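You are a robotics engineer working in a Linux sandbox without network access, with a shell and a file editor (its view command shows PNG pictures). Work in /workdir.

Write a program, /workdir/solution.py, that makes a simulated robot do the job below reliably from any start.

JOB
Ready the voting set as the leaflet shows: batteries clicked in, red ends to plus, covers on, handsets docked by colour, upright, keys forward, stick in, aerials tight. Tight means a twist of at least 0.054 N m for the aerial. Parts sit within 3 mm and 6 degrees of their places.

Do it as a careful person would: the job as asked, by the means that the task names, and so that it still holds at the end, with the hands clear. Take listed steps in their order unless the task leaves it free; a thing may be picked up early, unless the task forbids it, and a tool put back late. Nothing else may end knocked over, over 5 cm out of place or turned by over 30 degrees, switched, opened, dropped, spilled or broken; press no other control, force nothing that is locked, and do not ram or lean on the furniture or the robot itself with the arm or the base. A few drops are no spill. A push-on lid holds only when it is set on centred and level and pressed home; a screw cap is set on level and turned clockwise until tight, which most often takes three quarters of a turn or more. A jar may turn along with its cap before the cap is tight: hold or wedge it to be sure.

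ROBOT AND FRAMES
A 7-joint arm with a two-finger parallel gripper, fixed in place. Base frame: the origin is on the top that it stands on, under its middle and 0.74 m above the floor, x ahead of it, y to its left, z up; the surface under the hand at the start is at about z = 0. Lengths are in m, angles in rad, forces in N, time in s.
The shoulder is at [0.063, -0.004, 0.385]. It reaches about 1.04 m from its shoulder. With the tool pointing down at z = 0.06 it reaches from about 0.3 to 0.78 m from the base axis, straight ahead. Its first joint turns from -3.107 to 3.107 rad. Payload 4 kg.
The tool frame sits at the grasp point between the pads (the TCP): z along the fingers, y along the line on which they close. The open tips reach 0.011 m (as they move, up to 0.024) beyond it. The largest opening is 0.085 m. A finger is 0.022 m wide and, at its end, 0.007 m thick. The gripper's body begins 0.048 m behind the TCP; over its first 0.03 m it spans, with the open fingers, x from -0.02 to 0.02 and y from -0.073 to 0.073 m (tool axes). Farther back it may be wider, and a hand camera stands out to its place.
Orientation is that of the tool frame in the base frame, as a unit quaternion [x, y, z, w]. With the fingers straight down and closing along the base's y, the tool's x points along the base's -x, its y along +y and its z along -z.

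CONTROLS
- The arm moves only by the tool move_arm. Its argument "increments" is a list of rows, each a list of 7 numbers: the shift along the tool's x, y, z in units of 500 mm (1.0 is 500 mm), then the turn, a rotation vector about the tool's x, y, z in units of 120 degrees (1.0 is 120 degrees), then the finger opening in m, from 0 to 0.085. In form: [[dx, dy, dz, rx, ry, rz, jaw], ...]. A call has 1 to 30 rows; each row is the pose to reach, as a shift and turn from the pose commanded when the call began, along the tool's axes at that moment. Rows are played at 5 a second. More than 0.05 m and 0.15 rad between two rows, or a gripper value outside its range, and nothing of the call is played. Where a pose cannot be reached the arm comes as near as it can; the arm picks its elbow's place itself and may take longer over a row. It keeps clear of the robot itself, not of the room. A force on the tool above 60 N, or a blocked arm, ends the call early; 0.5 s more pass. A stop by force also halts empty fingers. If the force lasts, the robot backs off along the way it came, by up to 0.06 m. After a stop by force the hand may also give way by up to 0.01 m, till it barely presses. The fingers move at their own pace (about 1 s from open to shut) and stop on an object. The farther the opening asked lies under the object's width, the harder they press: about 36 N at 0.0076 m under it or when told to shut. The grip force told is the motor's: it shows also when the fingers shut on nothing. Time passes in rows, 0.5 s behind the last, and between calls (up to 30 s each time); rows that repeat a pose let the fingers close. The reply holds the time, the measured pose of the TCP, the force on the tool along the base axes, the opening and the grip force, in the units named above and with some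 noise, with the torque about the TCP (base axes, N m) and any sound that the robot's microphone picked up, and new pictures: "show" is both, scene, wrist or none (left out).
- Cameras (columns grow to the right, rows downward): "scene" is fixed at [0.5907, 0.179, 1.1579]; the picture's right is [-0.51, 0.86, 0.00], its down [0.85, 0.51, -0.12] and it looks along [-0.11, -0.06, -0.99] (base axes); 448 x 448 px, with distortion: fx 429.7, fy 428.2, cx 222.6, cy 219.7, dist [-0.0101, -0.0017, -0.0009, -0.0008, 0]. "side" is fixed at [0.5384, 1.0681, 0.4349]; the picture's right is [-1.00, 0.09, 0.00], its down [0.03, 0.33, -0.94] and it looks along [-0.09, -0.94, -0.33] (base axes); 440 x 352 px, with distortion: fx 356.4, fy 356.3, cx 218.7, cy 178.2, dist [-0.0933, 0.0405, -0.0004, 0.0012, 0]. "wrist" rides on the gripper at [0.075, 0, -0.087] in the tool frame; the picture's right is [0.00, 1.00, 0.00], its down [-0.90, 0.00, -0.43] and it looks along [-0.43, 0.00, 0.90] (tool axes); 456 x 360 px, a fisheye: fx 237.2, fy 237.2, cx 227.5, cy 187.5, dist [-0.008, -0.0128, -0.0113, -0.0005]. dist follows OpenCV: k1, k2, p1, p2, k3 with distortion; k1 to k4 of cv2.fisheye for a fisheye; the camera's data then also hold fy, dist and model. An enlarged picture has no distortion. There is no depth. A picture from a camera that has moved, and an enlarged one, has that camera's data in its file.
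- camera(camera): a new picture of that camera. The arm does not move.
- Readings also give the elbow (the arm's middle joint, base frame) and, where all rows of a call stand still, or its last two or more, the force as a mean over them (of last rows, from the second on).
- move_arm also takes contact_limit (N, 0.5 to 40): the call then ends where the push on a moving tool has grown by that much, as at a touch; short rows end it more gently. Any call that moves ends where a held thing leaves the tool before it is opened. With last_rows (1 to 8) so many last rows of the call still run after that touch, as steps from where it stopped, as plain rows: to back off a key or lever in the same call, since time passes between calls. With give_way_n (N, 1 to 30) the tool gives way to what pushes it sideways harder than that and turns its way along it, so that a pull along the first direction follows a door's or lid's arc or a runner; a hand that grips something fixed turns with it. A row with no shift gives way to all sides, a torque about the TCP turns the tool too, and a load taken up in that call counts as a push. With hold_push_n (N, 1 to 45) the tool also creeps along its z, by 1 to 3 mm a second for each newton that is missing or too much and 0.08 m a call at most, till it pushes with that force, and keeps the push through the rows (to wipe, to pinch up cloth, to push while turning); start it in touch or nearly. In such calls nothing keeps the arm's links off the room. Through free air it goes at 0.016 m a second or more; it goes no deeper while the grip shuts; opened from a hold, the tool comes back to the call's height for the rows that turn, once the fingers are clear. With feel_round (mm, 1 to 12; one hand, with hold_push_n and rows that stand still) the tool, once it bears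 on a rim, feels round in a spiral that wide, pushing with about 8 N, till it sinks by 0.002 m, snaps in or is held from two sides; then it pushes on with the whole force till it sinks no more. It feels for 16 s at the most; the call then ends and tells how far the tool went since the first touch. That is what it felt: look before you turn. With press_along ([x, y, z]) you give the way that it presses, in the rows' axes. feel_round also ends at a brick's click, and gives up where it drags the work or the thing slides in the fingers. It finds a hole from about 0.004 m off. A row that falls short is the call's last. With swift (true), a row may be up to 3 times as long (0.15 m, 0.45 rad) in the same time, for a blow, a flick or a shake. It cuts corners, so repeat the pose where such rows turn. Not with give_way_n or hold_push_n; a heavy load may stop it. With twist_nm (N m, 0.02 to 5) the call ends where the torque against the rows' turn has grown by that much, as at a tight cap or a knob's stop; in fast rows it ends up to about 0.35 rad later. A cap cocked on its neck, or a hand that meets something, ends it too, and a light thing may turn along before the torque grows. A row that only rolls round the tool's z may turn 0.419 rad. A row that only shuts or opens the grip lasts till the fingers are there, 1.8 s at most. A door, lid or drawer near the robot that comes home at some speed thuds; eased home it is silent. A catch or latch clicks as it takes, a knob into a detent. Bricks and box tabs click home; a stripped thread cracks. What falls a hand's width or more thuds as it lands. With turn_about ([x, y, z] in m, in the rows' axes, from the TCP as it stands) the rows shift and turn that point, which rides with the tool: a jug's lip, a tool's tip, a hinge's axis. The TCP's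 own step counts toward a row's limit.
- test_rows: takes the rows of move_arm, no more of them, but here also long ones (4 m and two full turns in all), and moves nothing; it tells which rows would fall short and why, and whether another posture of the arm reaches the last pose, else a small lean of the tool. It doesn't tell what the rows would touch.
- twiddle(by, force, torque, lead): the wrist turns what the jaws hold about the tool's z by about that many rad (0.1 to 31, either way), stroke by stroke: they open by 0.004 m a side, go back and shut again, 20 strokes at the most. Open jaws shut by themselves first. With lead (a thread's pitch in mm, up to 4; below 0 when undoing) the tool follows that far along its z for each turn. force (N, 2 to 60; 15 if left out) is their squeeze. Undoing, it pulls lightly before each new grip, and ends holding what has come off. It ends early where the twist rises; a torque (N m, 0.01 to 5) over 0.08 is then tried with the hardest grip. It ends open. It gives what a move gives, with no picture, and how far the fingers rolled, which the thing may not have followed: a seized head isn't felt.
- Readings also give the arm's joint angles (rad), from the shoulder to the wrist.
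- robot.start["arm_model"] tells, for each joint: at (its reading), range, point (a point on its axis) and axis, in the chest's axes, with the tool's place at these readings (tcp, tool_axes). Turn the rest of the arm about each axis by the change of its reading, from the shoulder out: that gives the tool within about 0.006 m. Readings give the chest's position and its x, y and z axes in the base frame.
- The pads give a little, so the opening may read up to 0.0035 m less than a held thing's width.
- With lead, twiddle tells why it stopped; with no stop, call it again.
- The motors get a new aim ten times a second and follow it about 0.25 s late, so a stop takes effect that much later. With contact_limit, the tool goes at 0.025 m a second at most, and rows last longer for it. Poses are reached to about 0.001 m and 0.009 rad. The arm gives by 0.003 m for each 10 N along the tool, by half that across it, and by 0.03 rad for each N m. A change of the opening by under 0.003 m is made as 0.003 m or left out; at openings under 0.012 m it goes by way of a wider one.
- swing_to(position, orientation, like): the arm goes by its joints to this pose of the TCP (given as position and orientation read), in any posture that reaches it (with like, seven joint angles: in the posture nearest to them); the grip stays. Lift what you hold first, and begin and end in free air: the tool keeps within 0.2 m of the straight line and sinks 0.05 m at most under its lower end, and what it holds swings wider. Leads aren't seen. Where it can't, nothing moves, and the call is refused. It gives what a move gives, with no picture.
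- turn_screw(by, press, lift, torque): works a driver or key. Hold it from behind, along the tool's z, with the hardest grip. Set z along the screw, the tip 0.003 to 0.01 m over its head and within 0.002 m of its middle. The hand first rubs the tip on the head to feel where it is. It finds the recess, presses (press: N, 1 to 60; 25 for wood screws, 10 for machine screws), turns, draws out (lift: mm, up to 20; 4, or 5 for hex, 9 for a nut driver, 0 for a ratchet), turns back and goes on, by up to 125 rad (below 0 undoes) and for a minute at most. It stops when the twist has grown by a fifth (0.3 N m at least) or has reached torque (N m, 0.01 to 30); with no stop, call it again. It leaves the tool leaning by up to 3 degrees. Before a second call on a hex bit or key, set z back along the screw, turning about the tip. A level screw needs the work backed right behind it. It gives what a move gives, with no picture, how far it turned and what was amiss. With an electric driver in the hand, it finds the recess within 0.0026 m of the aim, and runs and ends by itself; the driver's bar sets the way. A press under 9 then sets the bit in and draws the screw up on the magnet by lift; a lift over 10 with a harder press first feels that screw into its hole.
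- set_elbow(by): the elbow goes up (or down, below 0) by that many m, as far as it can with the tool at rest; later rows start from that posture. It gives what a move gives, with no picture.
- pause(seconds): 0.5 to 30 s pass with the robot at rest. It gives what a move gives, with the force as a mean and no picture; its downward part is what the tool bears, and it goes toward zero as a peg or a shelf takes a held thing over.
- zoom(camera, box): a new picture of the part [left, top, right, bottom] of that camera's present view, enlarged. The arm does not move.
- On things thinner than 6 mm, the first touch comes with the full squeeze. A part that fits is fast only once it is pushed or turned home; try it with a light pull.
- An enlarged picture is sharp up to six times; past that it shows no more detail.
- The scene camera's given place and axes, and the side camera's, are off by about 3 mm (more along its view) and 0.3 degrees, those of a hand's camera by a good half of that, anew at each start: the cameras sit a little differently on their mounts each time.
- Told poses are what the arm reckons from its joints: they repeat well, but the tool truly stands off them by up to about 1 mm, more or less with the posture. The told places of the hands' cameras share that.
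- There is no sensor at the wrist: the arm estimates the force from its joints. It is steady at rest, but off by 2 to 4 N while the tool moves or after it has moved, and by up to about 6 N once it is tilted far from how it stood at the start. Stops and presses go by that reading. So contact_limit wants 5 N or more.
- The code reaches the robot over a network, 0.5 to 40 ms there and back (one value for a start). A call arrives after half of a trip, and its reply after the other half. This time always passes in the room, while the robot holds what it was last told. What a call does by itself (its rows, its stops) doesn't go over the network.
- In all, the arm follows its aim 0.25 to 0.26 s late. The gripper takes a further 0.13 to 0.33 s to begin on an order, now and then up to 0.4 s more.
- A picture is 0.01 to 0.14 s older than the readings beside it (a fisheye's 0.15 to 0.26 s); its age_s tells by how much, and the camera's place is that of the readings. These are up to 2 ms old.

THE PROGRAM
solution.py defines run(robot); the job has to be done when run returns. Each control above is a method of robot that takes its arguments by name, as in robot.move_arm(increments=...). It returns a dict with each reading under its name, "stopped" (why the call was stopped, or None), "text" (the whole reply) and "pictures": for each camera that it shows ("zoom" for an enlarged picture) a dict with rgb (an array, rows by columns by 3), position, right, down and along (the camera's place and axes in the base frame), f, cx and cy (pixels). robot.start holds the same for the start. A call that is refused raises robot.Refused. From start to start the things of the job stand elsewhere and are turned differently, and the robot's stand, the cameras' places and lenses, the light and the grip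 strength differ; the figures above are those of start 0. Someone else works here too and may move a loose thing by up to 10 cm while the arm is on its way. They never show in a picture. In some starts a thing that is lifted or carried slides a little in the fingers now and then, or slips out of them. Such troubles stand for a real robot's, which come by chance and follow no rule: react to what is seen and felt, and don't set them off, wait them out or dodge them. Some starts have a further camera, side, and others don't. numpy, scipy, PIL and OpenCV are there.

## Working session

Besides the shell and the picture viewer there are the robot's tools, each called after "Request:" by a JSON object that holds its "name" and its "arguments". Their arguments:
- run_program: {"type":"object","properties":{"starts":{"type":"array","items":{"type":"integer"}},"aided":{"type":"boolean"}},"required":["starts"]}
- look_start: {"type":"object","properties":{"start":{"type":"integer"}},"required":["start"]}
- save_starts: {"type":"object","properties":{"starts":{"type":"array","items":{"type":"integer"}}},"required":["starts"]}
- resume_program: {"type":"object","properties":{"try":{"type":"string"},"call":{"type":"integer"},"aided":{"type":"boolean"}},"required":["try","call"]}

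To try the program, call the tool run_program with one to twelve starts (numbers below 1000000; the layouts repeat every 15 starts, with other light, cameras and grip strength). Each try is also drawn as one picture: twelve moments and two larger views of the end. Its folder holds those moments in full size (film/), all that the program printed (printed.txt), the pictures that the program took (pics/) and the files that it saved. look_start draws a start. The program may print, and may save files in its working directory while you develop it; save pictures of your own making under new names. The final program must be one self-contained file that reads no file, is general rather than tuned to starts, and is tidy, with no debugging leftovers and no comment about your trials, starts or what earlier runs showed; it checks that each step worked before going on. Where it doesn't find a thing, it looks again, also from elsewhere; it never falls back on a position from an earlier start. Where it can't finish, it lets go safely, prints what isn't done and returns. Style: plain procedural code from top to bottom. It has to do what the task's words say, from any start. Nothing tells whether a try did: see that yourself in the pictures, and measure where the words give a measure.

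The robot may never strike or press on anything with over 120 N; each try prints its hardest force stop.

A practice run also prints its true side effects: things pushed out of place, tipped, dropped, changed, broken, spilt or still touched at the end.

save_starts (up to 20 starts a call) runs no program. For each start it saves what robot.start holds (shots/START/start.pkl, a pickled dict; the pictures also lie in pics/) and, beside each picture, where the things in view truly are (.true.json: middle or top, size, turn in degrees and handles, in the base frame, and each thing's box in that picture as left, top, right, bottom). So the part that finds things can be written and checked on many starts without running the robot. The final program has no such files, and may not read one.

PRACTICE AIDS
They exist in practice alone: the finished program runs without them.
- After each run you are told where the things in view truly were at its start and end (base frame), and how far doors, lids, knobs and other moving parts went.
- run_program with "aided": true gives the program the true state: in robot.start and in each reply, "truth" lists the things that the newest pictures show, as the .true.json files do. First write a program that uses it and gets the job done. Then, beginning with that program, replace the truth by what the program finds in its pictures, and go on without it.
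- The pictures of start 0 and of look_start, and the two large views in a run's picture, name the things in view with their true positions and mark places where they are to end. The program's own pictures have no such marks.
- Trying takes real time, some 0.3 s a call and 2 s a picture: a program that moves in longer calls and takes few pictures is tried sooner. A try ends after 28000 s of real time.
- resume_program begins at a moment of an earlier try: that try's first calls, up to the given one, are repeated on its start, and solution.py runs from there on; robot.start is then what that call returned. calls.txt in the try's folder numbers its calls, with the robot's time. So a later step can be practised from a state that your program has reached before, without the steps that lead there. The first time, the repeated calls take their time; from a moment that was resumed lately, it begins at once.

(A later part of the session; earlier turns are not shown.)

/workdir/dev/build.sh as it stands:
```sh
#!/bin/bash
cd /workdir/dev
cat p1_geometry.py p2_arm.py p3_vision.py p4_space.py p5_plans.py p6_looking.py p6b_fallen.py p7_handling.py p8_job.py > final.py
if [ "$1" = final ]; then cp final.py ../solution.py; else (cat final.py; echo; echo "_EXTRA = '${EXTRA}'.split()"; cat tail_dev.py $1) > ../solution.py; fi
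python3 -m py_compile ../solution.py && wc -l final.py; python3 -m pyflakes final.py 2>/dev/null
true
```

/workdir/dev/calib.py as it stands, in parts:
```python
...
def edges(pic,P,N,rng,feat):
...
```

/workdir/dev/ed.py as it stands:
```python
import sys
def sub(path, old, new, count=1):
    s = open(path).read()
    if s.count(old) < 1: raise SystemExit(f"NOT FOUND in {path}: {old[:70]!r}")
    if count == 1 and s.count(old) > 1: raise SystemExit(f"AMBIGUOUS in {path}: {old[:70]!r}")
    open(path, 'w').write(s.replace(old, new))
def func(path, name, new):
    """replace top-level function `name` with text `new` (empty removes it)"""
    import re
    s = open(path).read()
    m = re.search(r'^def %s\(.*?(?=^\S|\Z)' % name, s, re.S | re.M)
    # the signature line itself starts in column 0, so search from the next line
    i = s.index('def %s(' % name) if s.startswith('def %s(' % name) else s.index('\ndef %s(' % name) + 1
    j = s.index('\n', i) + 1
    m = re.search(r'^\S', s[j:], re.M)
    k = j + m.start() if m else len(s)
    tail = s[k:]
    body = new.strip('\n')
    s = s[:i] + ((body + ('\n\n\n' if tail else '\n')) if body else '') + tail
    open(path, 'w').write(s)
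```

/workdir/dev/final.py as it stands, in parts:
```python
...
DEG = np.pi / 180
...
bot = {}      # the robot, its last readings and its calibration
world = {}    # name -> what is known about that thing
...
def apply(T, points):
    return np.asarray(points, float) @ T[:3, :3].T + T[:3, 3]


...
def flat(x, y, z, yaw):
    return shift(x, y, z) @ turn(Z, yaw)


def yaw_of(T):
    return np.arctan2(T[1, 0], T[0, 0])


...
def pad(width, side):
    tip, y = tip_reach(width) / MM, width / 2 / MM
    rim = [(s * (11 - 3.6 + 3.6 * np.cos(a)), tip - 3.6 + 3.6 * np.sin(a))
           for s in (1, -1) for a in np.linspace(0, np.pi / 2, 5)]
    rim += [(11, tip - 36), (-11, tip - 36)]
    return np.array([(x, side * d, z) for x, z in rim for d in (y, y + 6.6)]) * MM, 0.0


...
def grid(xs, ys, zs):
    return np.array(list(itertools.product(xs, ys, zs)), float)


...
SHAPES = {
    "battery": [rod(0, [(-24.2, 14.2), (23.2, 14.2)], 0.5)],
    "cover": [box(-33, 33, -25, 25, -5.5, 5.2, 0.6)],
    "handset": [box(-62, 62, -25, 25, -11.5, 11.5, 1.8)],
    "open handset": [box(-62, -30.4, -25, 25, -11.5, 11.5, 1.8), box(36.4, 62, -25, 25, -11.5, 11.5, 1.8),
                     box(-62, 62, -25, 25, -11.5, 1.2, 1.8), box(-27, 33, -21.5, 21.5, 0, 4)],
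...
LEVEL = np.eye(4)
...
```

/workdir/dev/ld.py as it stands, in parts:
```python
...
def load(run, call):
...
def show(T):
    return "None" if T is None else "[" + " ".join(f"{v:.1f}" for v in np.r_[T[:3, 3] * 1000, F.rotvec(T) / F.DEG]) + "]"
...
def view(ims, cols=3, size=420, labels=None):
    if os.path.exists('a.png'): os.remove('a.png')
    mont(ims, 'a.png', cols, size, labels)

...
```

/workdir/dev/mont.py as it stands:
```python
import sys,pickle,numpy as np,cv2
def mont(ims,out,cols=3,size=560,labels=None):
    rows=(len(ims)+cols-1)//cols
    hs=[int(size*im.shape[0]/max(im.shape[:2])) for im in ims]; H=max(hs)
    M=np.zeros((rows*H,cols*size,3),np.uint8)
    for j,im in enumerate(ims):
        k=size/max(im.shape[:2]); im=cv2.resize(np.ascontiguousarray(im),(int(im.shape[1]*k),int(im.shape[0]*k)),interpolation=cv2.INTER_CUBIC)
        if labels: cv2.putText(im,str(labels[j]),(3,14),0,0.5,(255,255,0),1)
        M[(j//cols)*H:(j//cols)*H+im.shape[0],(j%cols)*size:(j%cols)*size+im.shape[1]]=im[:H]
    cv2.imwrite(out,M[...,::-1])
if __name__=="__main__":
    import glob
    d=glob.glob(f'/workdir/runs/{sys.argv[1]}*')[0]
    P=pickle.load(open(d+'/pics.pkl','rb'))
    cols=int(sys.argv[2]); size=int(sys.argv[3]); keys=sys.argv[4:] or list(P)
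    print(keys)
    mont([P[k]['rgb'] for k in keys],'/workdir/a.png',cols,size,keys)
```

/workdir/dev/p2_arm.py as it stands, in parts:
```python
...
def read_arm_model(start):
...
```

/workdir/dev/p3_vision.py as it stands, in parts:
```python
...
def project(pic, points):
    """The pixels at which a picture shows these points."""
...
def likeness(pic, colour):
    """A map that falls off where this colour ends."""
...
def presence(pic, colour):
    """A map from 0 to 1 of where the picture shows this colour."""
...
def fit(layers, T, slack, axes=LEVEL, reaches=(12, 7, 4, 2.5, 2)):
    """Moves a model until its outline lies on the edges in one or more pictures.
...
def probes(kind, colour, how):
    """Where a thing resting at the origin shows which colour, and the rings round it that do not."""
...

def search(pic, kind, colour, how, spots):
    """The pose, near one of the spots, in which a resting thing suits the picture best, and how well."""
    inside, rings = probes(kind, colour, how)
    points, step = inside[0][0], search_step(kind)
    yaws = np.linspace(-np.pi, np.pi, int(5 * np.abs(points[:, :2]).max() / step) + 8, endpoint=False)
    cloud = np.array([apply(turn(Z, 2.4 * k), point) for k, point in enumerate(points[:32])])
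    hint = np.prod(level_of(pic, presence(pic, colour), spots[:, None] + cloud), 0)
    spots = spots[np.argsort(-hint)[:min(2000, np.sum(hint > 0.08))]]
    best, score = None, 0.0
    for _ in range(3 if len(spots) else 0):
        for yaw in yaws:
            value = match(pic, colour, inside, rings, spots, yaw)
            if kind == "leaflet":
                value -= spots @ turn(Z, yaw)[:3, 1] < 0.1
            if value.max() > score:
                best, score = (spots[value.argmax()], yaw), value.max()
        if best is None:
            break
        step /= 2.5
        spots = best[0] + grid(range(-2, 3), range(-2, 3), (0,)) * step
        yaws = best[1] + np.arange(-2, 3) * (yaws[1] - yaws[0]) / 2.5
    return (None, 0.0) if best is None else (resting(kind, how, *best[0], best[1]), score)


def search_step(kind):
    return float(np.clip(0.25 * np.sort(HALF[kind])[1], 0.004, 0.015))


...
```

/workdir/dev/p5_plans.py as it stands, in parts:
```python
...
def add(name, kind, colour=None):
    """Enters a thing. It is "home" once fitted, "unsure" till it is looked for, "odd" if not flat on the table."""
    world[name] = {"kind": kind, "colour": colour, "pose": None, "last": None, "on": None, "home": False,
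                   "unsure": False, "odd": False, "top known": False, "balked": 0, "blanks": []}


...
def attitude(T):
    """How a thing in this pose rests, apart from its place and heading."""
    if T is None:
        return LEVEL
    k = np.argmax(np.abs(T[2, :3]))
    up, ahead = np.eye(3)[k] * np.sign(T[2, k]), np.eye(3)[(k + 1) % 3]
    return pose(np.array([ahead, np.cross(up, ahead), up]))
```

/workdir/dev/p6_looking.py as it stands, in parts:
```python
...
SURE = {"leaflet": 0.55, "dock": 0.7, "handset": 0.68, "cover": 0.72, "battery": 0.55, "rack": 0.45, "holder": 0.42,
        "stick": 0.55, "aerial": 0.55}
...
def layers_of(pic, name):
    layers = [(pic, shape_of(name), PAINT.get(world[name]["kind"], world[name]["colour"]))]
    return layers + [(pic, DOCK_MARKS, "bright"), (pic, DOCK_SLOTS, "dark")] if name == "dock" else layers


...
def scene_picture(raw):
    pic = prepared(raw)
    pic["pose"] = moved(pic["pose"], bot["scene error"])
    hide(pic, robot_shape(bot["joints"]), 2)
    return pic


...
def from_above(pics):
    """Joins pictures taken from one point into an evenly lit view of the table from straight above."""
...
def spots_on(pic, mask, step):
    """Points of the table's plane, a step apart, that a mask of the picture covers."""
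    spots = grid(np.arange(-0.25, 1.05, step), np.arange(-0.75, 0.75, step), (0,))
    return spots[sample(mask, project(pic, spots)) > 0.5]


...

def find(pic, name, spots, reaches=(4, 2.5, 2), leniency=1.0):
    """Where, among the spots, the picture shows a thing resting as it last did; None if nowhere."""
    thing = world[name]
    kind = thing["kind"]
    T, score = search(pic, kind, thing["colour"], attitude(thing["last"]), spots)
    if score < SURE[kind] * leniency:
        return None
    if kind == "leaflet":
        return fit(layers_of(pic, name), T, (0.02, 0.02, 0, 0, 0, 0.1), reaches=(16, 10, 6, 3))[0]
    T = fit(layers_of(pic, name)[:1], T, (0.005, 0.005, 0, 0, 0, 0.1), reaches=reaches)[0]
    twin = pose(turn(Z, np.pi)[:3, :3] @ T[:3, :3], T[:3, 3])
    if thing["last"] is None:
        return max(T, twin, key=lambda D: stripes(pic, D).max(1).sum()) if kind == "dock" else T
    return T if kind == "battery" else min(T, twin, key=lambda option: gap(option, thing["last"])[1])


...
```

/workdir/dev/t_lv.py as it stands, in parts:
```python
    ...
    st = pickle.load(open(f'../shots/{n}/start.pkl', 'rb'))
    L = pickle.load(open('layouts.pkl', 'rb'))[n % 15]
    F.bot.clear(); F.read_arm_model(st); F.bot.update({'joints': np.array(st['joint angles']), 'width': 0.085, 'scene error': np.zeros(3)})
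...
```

```bash
cd /workdir/dev; cat > t_leaf2.py <<'E'
from ld import *
import time
L = pickle.load(open('layouts.pkl', 'rb'))
ims = []; labels = []
sel = sys.argv[1:]
for run, raws, q, st in pickle.load(open('ov.pkl', 'rb')):
    n = int(run.split('start')[1])
    if sel and str(n) not in sel: continue
    F.bot.clear(); F.world.clear(); F.read_arm_model(st); F.bot.update({'joints': np.array(q), 'width': 0.085, 'scene error': np.zeros(3)})
    pic = F.from_above([F.scene_picture(r) for r in raws])
    F.add('leaflet', 'leaflet', 'print'); F.add('dock', 'dock', 'dark')
    spots = F.spots_on(pic, pic['table'], F.search_step('leaflet'))
    t0 = time.time()
    T0, score = F.search(pic, 'leaflet', 'print', F.LEVEL, spots)
    T = F.find(pic, 'leaflet', spots)
    share = F.fit(F.layers_of(pic, 'leaflet'), T, [0]*6, reaches=(3,))[1] if T is not None else 0
    ref = L[n % 15].get('leaflet')
    print(run, n % 15, 'score %.2f share %.2f' % (score, share), show(T), show(ref), 'dock yaw %.0f' % (F.yaw_of(L[n % 15]['dock']) / F.DEG), '%.1f' % (time.time() - t0))
    im = np.clip(pic["image"] * (0.6 + 0.4 * pic["seen"][..., None]), 0, 255).astype(np.uint8)
    for TT, c in ((T0, (0, 255, 255)), (T, (255, 0, 255))):
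        if TT is not None:
            cv2.polylines(im, [cv2.convexHull(F.project(pic, F.apply(TT, F.SHAPES['leaflet'][0][0])).astype(np.int32))], True, c, 3)
    ims.append(im); labels.append(str(n))
view(ims, 6 if len(ims) > 9 else 3, 230 if len(ims) > 9 else 450, labels)
E
python3 t_leaf2.py
```

```text
021_start2 2 score 0.90 share 0.40 [610.4 -46.5 -0.0 -0.0 0.0 -122.6] [615.8 -48.4 -0.0 -0.0 -0.0 -124.6] dock yaw 28 2.0
021_start8 8 score 0.84 share 0.86 [596.1 -124.5 0.0 -0.0 -0.0 -129.4] [596.8 -124.2 -0.0 -0.0 -0.0 -129.4] dock yaw -136 2.0
021_start9 9 score 0.87 share 0.60 [624.2 -121.2 -0.0 0.0 0.0 -127.8] [606.8 -105.6 0.0 0.0 0.0 -128.1] dock yaw -118 2.0
027_start6 6 score 0.81 share 0.54 [555.6 -100.3 -0.0 0.0 0.0 -132.3] [555.1 -100.4 -0.0 0.0 -0.0 -132.4] dock yaw -134 1.9
028_start0 0 score 0.86 share 0.67 [591.1 -60.0 -0.0 0.0 0.0 -129.8] [591.0 -60.3 -0.0 0.0 0.0 -129.9] dock yaw -134 2.2
028_start1 1 score 0.74 share 0.49 [468.8 -243.0 -0.0 0.0 -0.0 -124.3] [466.2 -245.5 -0.0 0.0 0.0 -124.3] dock yaw -134 2.0
028_start3 3 score 0.62 share 0.40 [609.2 -72.6 -0.0 -0.0 -0.0 -132.2] [608.4 -76.9 0.0 0.0 -0.0 -131.1] dock yaw 35 1.8
033_start10 10 score 0.69 share 0.69 [470.2 -235.3 0.0 -0.0 0.0 -133.7] [468.6 -237.0 0.0 -0.0 0.0 -133.7] dock yaw -116 2.3
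033_start4 4 score 0.88 share 0.13 [704.2 -85.8 0.0 0.0 -0.0 -47.8] [701.1 -81.5 -0.0 0.0 -0.0 -48.1] dock yaw 134 1.9
033_start5 5 score 0.85 share 0.66 [757.3 -42.8 0.0 0.0 0.0 -62.1] [757.1 -42.1 0.0 0.0 0.0 -62.1] dock yaw -52 2.4
033_start7 7 score 0.91 share 0.30 [621.3 55.2 -0.0 0.0 0.0 -131.2] [622.8 51.1 -0.0 0.0 0.0 -130.5] dock yaw -151 2.4
035_start11 11 score 0.88 share 0.23 [579.3 -90.9 0.0 0.0 -0.0 -129.6] [579.0 -93.9 -0.0 0.0 0.0 -129.0] dock yaw -144 2.3
035_start12 12 score 0.93 share 0.22 [572.9 -128.0 -0.0 -0.0 -0.0 -143.3] [571.6 -138.5 0.0 -0.0 -0.0 -142.1] dock yaw -135 2.4
035_start13 13 score 0.92 share 0.62 [456.7 -140.1 -0.0 0.0 0.0 -129.5] [457.3 -140.0 -0.0 -0.0 -0.0 -129.5] dock yaw -150 2.3
035_start14 14 score 0.85 share 0.76 [441.7 -231.1 -0.0 0.0 0.0 -122.7] [387.0 -219.8 -0.0 0.0 0.0 -105.7] dock yaw -134 2.0
042_start32 2 score 0.91 share 0.60 [632.8 -52.3 0.0 -0.0 -0.0 -123.8] [615.8 -48.4 -0.0 -0.0 -0.0 -124.6] dock yaw 28 2.3
042_start33 3 score 0.94 share 0.52 [599.3 -65.9 -0.0 0.0 -0.0 -130.9] [608.4 -76.9 0.0 0.0 -0.0 -131.1] dock yaw 35 2.0
042_start36 6 score 0.86 share 1.00 [568.0 -106.4 0.0 -0.0 -0.0 -132.1] [555.1 -100.4 -0.0 0.0 -0.0 -132.4] dock yaw -134 2.4
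042_start38 8 score 0.71 share 0.42 [595.4 -122.9 -0.0 0.0 -0.0 -130.8] [596.8 -124.2 -0.0 -0.0 -0.0 -129.4] dock yaw -136 2.4
042_start39 9 score 0.87 share 0.28 [605.9 -98.8 -0.0 0.0 0.0 -126.8] [606.8 -105.6 0.0 0.0 0.0 -128.1] dock yaw -118 2.4
042_start43 13 score 0.79 share 0.56 [465.4 -141.3 0.0 0.0 -0.0 -129.6] [457.3 -140.0 -0.0 -0.0 -0.0 -129.5] dock yaw -150 2.4
043_start45 0 score 0.89 share 0.65 [592.3 -55.3 -0.0 0.0 0.0 -129.5] [591.0 -60.3 -0.0 0.0 0.0 -129.9] dock yaw -134 2.5
043_start46 1 score 0.87 share 0.14 [456.4 -228.6 0.0 -0.0 0.0 -128.6] [466.2 -245.5 -0.0 0.0 0.0 -124.3] dock yaw -134 2.4
043_start47 2 score 0.89 share 0.23 [620.5 -49.1 0.0 0.0 0.0 -119.8] [615.8 -48.4 -0.0 -0.0 -0.0 -124.6] dock yaw 28 2.4
043_start48 3 score 0.74 share 0.69 [592.8 -75.1 -0.0 0.0 -0.0 -130.9] [608.4 -76.9 0.0 0.0 -0.0 -131.1] dock yaw 35 2.2
043_start49 4 score 0.73 share 0.28 [841.6 29.6 0.0 -0.0 0.0 -155.6] [701.1 -81.5 -0.0 0.0 -0.0 -48.1] dock yaw 134 2.2
043_start52 7 score 0.92 share 0.65 [639.0 46.7 0.0 0.0 -0.0 -133.4] [622.8 51.1 -0.0 0.0 0.0 -130.5] dock yaw -151 2.4
043_start55 10 score 0.85 share 0.14 [447.0 -227.0 0.0 -0.0 0.0 -138.1] [468.6 -237.0 0.0 -0.0 0.0 -133.7] dock yaw -116 2.6
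043_start57 12 score 0.99 share 0.93 [559.7 -145.2 -0.0 0.0 0.0 -140.5] [571.6 -138.5 0.0 -0.0 -0.0 -142.1] dock yaw -135 2.6
```

View /workdir/dev/a.png

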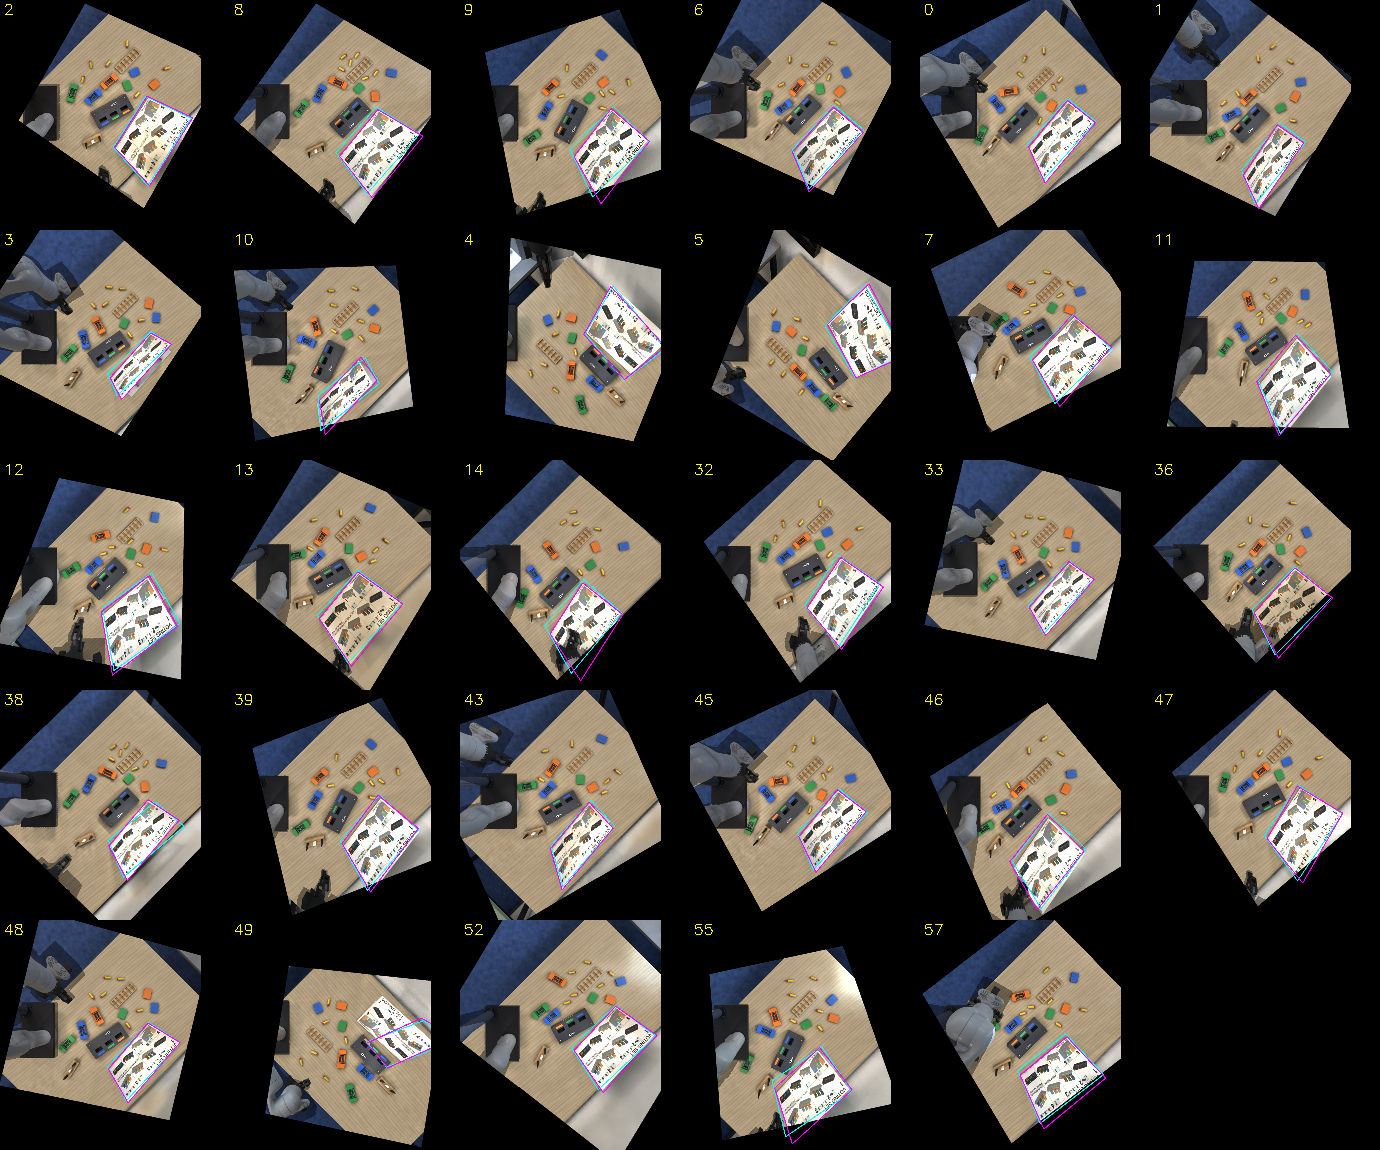

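```bash
cd /workdir/dev; cat > t_leaf3.py <<'E'
from ld import *
ims = []; labels = []
sel = sys.argv[1:]
for run, raws, q, st in pickle.load(open('ov.pkl', 'rb')):
    n = int(run.split('start')[1])
    if sel and str(n) not in sel: continue
    F.bot.clear(); F.world.clear(); F.read_arm_model(st); F.bot.update({'joints': np.array(q), 'width': 0.085, 'scene error': np.zeros(3)})
    pic = F.from_above([F.scene_picture(r) for r in raws])
    F.add('leaflet', 'leaflet', 'print'); F.add('dock', 'dock', 'dark')
    spots = F.spots_on(pic, pic['table'], F.search_step('leaflet'))
    T = F.find(pic, 'leaflet', spots)
    im = np.clip(pic["image"] * (0.6 + 0.4 * pic["seen"][..., None]), 0, 255).astype(np.uint8)
    cv2.polylines(im, [cv2.convexHull(F.project(pic, F.apply(T, F.SHAPES['leaflet'][0][0])).astype(np.int32))], True, (255, 0, 255), 1)
    u, v = F.project(pic, F.apply(T, (0, 0.05, 0.1))).astype(int)
    im = np.pad(im, ((300, 300), (300, 300), (0, 0)))[v + 60:v + 540, u + 60:u + 540]
    ims.append(im); labels.append(str(n))
view(ims, 3, 450, labels)
E
python3 t_leaf3.py 4 49 46 55 11 12; grep -i -E "leaflet|stand|card|easel" -o ../shots/0/pics/000_scene.true.json | sort | uniq -c; python3 -c "
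import json
t=json.load(open('../shots/0/pics/000_scene.true.json'))
print(t.keys()); print([x['name'] for x in t['things']][15:])"
```

```text
dict_keys(['time_s', 'things'])
['receiver stick']
```

View /workdir/dev/a.png

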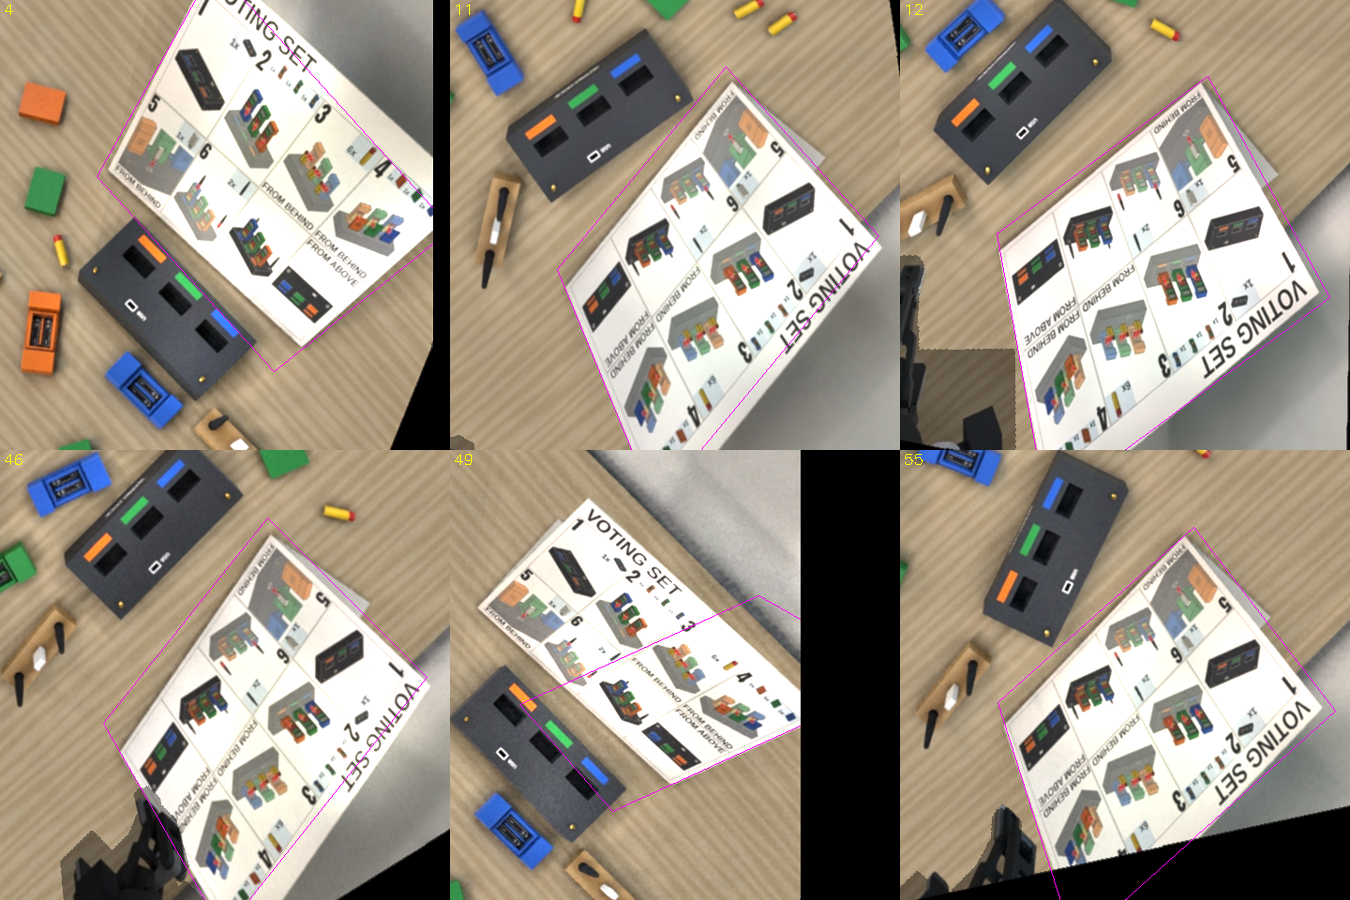

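```bash
cd /workdir/dev; cat > t_leaf4.py <<'E'
from ld import *
ims = []; labels = []
sel = sys.argv[1:]
for run, raws, q, st in pickle.load(open('ov.pkl', 'rb')):
    n = int(run.split('start')[1])
    if sel and str(n) not in sel: continue
    F.bot.clear(); F.world.clear(); F.read_arm_model(st); F.bot.update({'joints': np.array(q), 'width': 0.085, 'scene error': np.zeros(3)})
    pic = F.from_above([F.scene_picture(r) for r in raws])
    im = np.dstack([F.presence(pic, 'print'), F.presence(pic, 'white'), F.presence(pic, 'table')]) * 255
    ims.append(im.astype(np.uint8)); labels.append(str(n))
view(ims, 4, 330, labels)
E
python3 t_leaf4.py 4 49 46 55 3 10 38 36 13 52 48 5
```

```text
(no output)
```

View /workdir/dev/a.png

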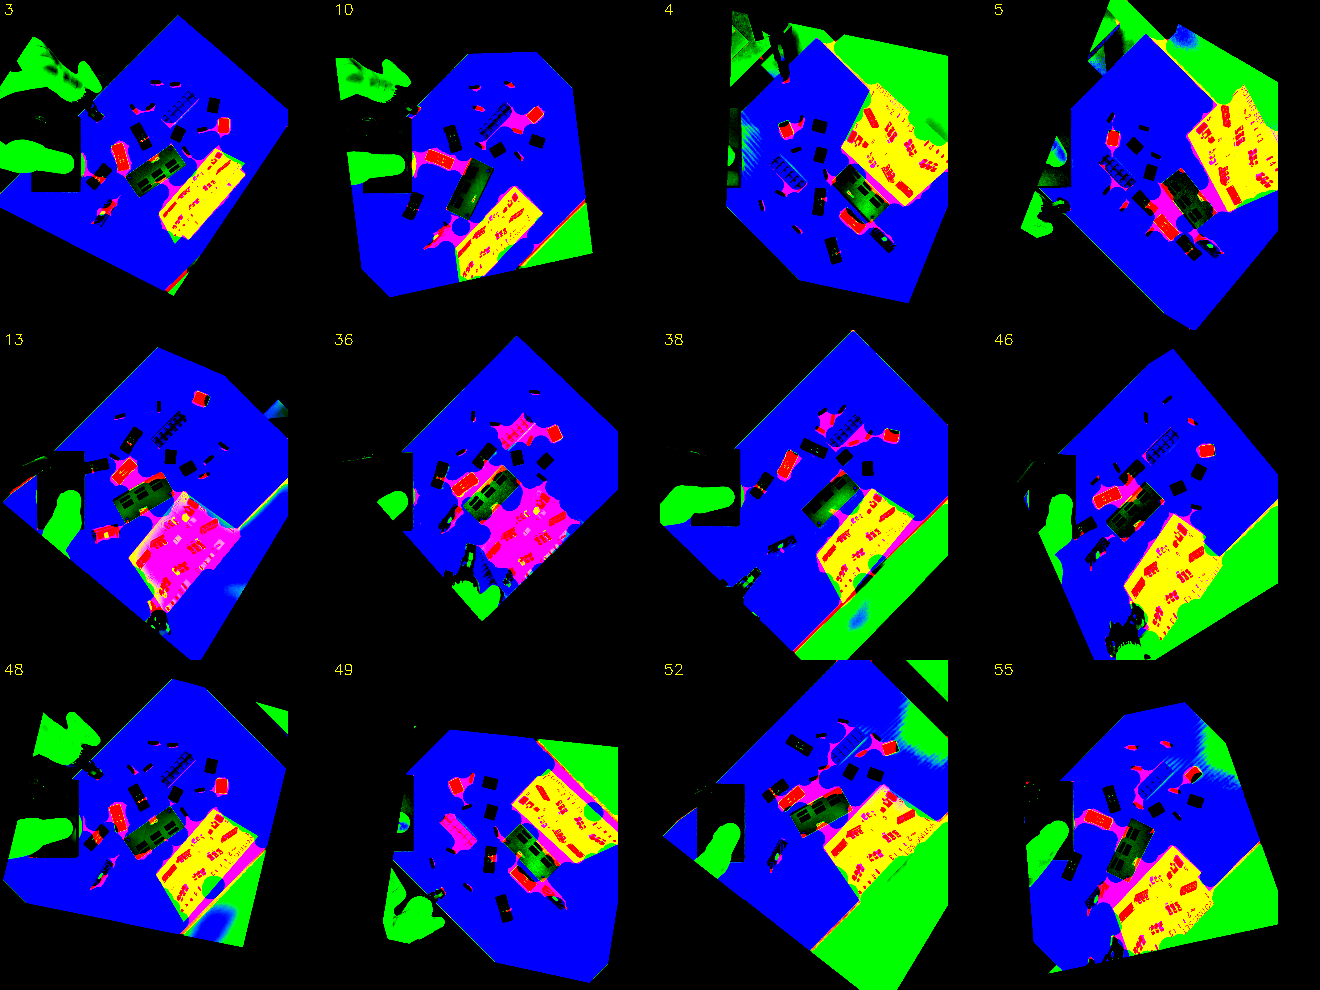

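```bash
cd /workdir/dev; cat > e.py <<'E'
from ed import *
sub('p3_vision.py', '''def search(pic, kind, colour, how, spots):
    """The pose, near one of the spots, in which a resting thing suits the picture best, and how well."""
    inside, rings = probes(kind, colour, how)
    points, step = inside[0][0], search_step(kind)
    yaws = np.linspace(-np.pi, np.pi, int(5 * np.abs(points[:, :2]).max() / step) + 8, endpoint=False)
''', '''def search(pic, kind, colour, how, spots, headings=(-np.pi, np.pi)):
    """The pose, near one of the spots, in which a resting thing suits the picture best, and how well."""
    inside, rings = probes(kind, colour, how)
    points, step = inside[0][0], search_step(kind)
    yaws = np.arange(*headings, 2 * np.pi / (5 * np.abs(points[:, :2]).max() // step + 8))
''')
sub('p6_looking.py', '''def find(pic, name, spots, reaches=(4, 2.5, 2), leniency=1.0):
    """Where, among the spots, the picture shows a thing resting as it last did; None if nowhere."""
    thing = world[name]
    kind = thing["kind"]
    T, score = search(pic, kind, thing["colour"], attitude(thing["last"]), spots)
    if score < SURE[kind] * leniency:
        return None
    if kind == "leaflet":
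        return fit(layers_of(pic, name), T, (0.02, 0.02, 0, 0, 0, 0.1), reaches=(16, 10, 6, 3))[0]
''', '''def find_leaflet(pic, spots):
    """The leaflet's pose: roughly from its print, for several ranges of heading, then from the sheet's edges."""
    best, most = None, 0.0
    for heading in np.arange(-180, 180, 45) * DEG:
        rough, score = search(pic, "leaflet", "print", LEVEL, spots, (heading, heading + 45 * DEG))
        for x, y, yaw in grid((-0.015, 0.015), (0, 0.015, 0.03), (-0.07, 0, 0.07)) if score > SURE["leaflet"] else ():
            T, share = fit(layers_of(pic, "leaflet"), rough @ flat(x, y, 0, yaw), (0.02, 0.02, 0, 0, 0, 0.1),
                           reaches=(16, 10, 6, 3))
            if share + score > most:
                best, most = T, share + score
    return best


def find(pic, name, spots, reaches=(4, 2.5, 2), leniency=1.0):
    """Where, among the spots, the picture shows a thing resting as it last did; None if nowhere."""
    thing = world[name]
    kind = thing["kind"]
    if kind == "leaflet":
        return find_leaflet(pic, spots)
    T, score = search(pic, kind, thing["colour"], attitude(thing["last"]), spots)
    if score < SURE[kind] * leniency:
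        return None
''')
E
python3 e.py && ./build.sh && python3 t_leaf2.py | cut -c1-150
```

```text
2440 final.py
021_start2 2 score 0.90 share 0.66 [617.8 -54.4 -0.0 -0.0 0.0 -122.7] [615.8 -48.4 -0.0 -0.0 -0.0 -124.6] dock yaw 28 2.6
021_start8 8 score 0.84 share 0.86 [596.1 -124.5 0.0 0.0 -0.0 -129.4] [596.8 -124.2 -0.0 -0.0 -0.0 -129.4] dock yaw -136 2.7
021_start9 9 score 0.87 share 0.60 [624.2 -121.2 -0.0 0.0 0.0 -127.8] [606.8 -105.6 0.0 0.0 0.0 -128.1] dock yaw -118 2.5
027_start6 6 score 0.81 share 0.65 [562.8 -106.0 -0.0 0.0 0.0 -132.4] [555.1 -100.4 -0.0 0.0 -0.0 -132.4] dock yaw -134 2.5
028_start0 0 score 0.86 share 0.67 [591.1 -59.9 -0.0 0.0 0.0 -129.8] [591.0 -60.3 -0.0 0.0 0.0 -129.9] dock yaw -134 2.3
028_start1 1 score 0.74 share 0.63 [472.2 -249.7 -0.0 0.0 0.0 -124.3] [466.2 -245.5 -0.0 0.0 0.0 -124.3] dock yaw -134 2.8
028_start3 3 score 0.62 share 0.57 [609.4 -76.8 0.0 0.0 -0.0 -131.2] [608.4 -76.9 0.0 0.0 -0.0 -131.1] dock yaw 35 2.5
033_start10 10 score 0.69 share 0.84 [451.1 -255.3 0.0 -0.0 0.0 -133.7] [468.6 -237.0 0.0 -0.0 0.0 -133.7] dock yaw -116 2.5
033_start4 4 score 0.88 share 0.67 [733.9 -59.7 -0.0 -0.0 -0.0 -42.5] [701.1 -81.5 -0.0 0.0 -0.0 -48.1] dock yaw 134 2.5
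033_start5 5 score 0.85 share 0.66 [757.3 -42.8 0.0 0.0 0.0 -62.1] [757.1 -42.1 0.0 0.0 0.0 -62.1] dock yaw -52 2.4
033_start7 7 score 0.91 share 0.73 [633.4 47.8 0.0 0.0 -0.0 -133.6] [622.8 51.1 -0.0 0.0 0.0 -130.5] dock yaw -151 2.5
035_start11 11 score 0.88 share 0.48 [588.7 -117.5 0.0 0.0 -0.0 -129.1] [579.0 -93.9 -0.0 0.0 0.0 -129.0] dock yaw -144 2.5
035_start12 12 score 0.93 share 0.54 [567.4 -146.8 0.0 0.0 -0.0 -140.1] [571.6 -138.5 0.0 -0.0 -0.0 -142.1] dock yaw -135 2.5
035_start13 13 score 0.92 share 0.62 [456.7 -140.1 -0.0 0.0 0.0 -129.5] [457.3 -140.0 -0.0 -0.0 -0.0 -129.5] dock yaw -150 2.2
035_start14 14 score 0.85 share 0.76 [441.7 -231.1 -0.0 0.0 0.0 -122.7] [387.0 -219.8 -0.0 0.0 0.0 -105.7] dock yaw -134 2.4
042_start32 2 score 0.91 share 0.60 [632.8 -52.3 0.0 -0.0 -0.0 -123.8] [615.8 -48.4 -0.0 -0.0 -0.0 -124.6] dock yaw 28 2.4
042_start33 3 score 0.94 share 0.62 [605.0 -69.8 -0.0 0.0 0.0 -131.2] [608.4 -76.9 0.0 0.0 -0.0 -131.1] dock yaw 35 2.1
042_start36 6 score 0.86 share 1.00 [568.0 -106.4 0.0 -0.0 -0.0 -132.1] [555.1 -100.4 -0.0 0.0 -0.0 -132.4] dock yaw -134 2.8
042_start38 8 score 0.71 share 0.64 [595.4 -127.3 0.0 0.0 -0.0 -129.7] [596.8 -124.2 -0.0 -0.0 -0.0 -129.4] dock yaw -136 2.4
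042_start39 9 score 0.87 share 0.56 [619.9 -116.8 0.0 -0.0 -0.0 -127.8] [606.8 -105.6 0.0 0.0 0.0 -128.1] dock yaw -118 2.6
042_start43 13 score 0.79 share 0.56 [465.4 -141.2 0.0 0.0 -0.0 -129.6] [457.3 -140.0 -0.0 -0.0 -0.0 -129.5] dock yaw -150 2.5
043_start45 0 score 0.89 share 0.65 [592.3 -55.3 -0.0 0.0 0.0 -129.5] [591.0 -60.3 -0.0 0.0 0.0 -129.9] dock yaw -134 2.5
043_start46 1 score 0.87 share 0.39 [472.2 -262.4 0.0 0.0 -0.0 -124.7] [466.2 -245.5 -0.0 0.0 0.0 -124.3] dock yaw -134 2.5
043_start47 2 score 0.89 share 0.71 [632.6 -51.6 0.0 -0.0 -0.0 -123.3] [615.8 -48.4 -0.0 -0.0 -0.0 -124.6] dock yaw 28 2.7
043_start48 3 score 0.74 share 0.69 [592.8 -75.1 -0.0 0.0 -0.0 -130.9] [608.4 -76.9 0.0 0.0 -0.0 -131.1] dock yaw 35 2.6
043_start49 4 score 0.73 share 0.56 [730.3 -48.2 -0.0 0.0 0.0 -42.4] [701.1 -81.5 -0.0 0.0 -0.0 -48.1] dock yaw 134 2.7
043_start52 7 score 0.92 share 0.65 [639.0 46.7 0.0 0.0 -0.0 -133.4] [622.8 51.1 -0.0 0.0 0.0 -130.5] dock yaw -151 3.0
043_start55 10 score 0.85 share 0.60 [442.5 -251.1 -0.0 0.0 0.0 -133.5] [468.6 -237.0 0.0 -0.0 0.0 -133.7] dock yaw -116 3.0
043_start57 12 score 0.99 share 0.93 [559.7 -145.2 -0.0 0.0 0.0 -140.5] [571.6 -138.5 0.0 -0.0 -0.0 -142.1] dock yaw -135 3.1
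```

```bash
cd /workdir/dev; python3 t_leaf3.py 2 49 46 43 11 33
```

```text
(no output)
```

View /workdir/dev/a.png

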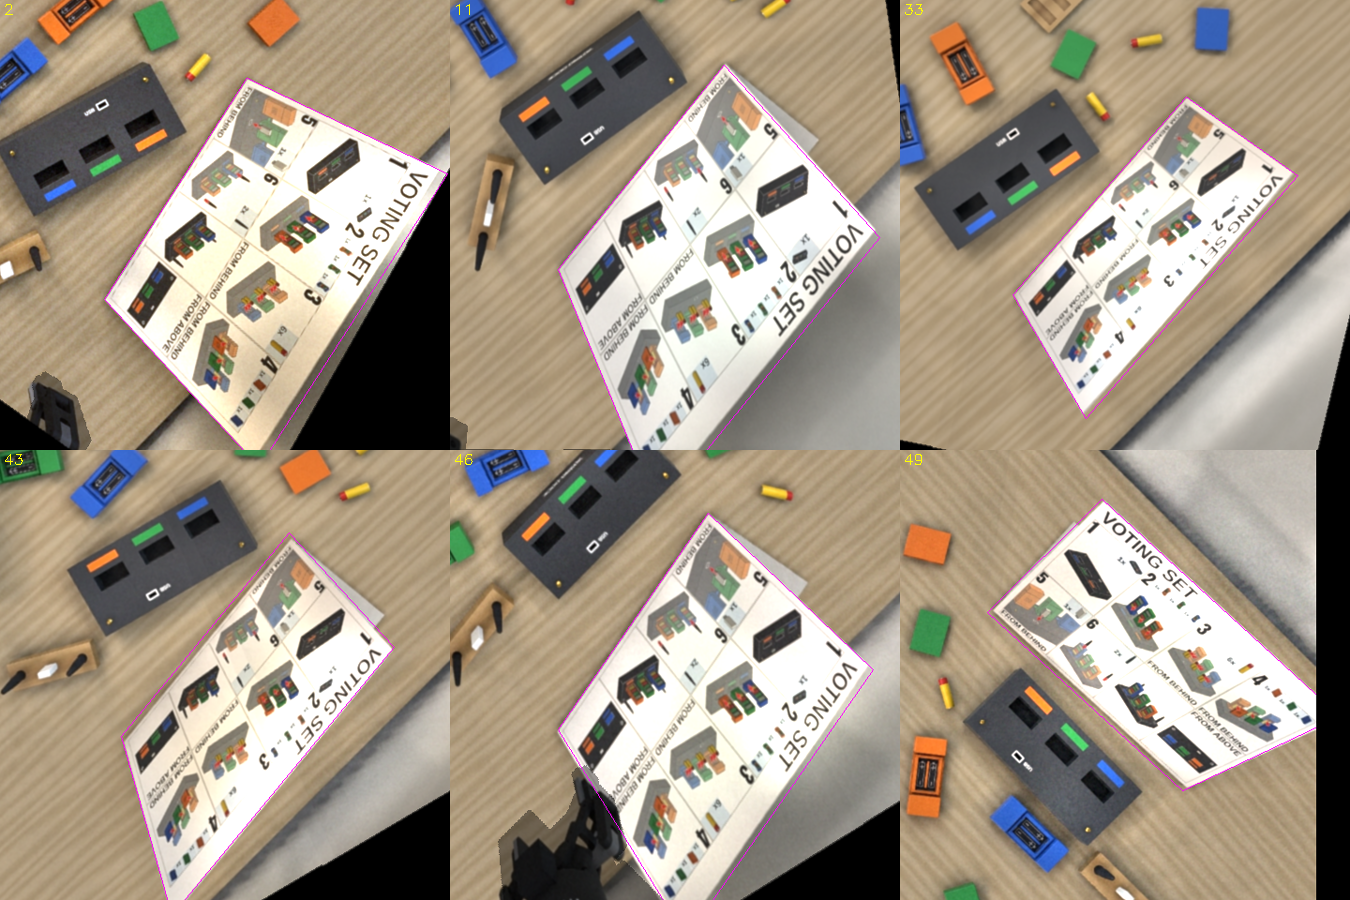

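```bash
cd /workdir/dev; cat > t_leaf5.py <<'E'
from ld import *
data = []
for run, raws, q, st in pickle.load(open('ov.pkl', 'rb')):
    F.bot.clear(); F.world.clear(); F.read_arm_model(st); F.bot.update({'joints': np.array(q), 'width': 0.085, 'scene error': np.zeros(3)})
    pic = F.from_above([F.scene_picture(r) for r in raws])
    F.add('leaflet', 'leaflet', 'print')
    T = F.find(pic, 'leaflet', F.spots_on(pic, pic['table'], F.search_step('leaflet')))
    F.likeness(pic, 'white')
    pic = {k: v for k, v in pic.items() if k not in ('hsv', 'rgb', 'table')}; pic['maps'] = {'white': pic['maps']['white']}
    data.append((pic, T))
def ev(w, y, z, z0=4):
    shape = [(np.array([[x, a, b] for x in (-w, w) for a, b in ((0, z0), (y, z))]) * F.MM, 0.0)]
    return np.mean([F.fit([(pic, shape, 'white')], T, (0.02, 0.02, 0, 0, 0, 0.1), reaches=(8, 5, 3))[1] for pic, T in data])
for y in (142, 146, 150, 154, 157):
    print(y, [round(ev(210, y, z), 2) for z in (254, 258, 262, 266, 270, 274)], flush=True)
E
python3 t_leaf5.py
```

```text
142 [np.float64(0.62), np.float64(0.63), np.float64(0.6), np.float64(0.58), np.float64(0.55), np.float64(0.56)]
146 [np.float64(0.65), np.float64(0.63), np.float64(0.62), np.float64(0.63), np.float64(0.65), np.float64(0.65)]
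150 [np.float64(0.6), np.float64(0.64), np.float64(0.71), np.float64(0.76), np.float64(0.73), np.float64(0.69)]
154 [np.float64(0.68), np.float64(0.74), np.float64(0.71), np.float64(0.65), np.float64(0.65), np.float64(0.64)]
157 [np.float64(0.63), np.float64(0.62), np.float64(0.63), np.float64(0.65), np.float64(0.66), np.float64(0.66)]
```

```bash
cd /workdir/dev; sed -i '/^for y in/,$d' t_leaf5.py; cat >> t_leaf5.py <<'E'
for w in (207, 208.5, 210, 211.5):
  for y in (149, 151, 153):
    print(w, y, [float(round(ev(w, y, z), 2)) for z in (259, 262, 264, 266, 268)], flush=True)
E
python3 t_leaf5.py
```

```text
207 149 [0.49, 0.52, 0.58, 0.61, 0.62]
207 151 [0.57, 0.62, 0.64, 0.62, 0.6]
207 153 [0.63, 0.63, 0.6, 0.56, 0.53]
208.5 149 [0.52, 0.56, 0.61, 0.65, 0.69]
208.5 151 [0.58, 0.65, 0.67, 0.66, 0.66]
208.5 153 [0.63, 0.65, 0.63, 0.59, 0.58]
210 149 [0.63, 0.65, 0.7, 0.73, 0.75]
210 151 [0.68, 0.75, 0.76, 0.75, 0.74]
210 153 [0.74, 0.75, 0.73, 0.7, 0.67]
211.5 149 [0.57, 0.57, 0.62, 0.65, 0.65]
211.5 151 [0.64, 0.68, 0.67, 0.66, 0.63]
211.5 153 [0.7, 0.68, 0.64, 0.61, 0.57]
```

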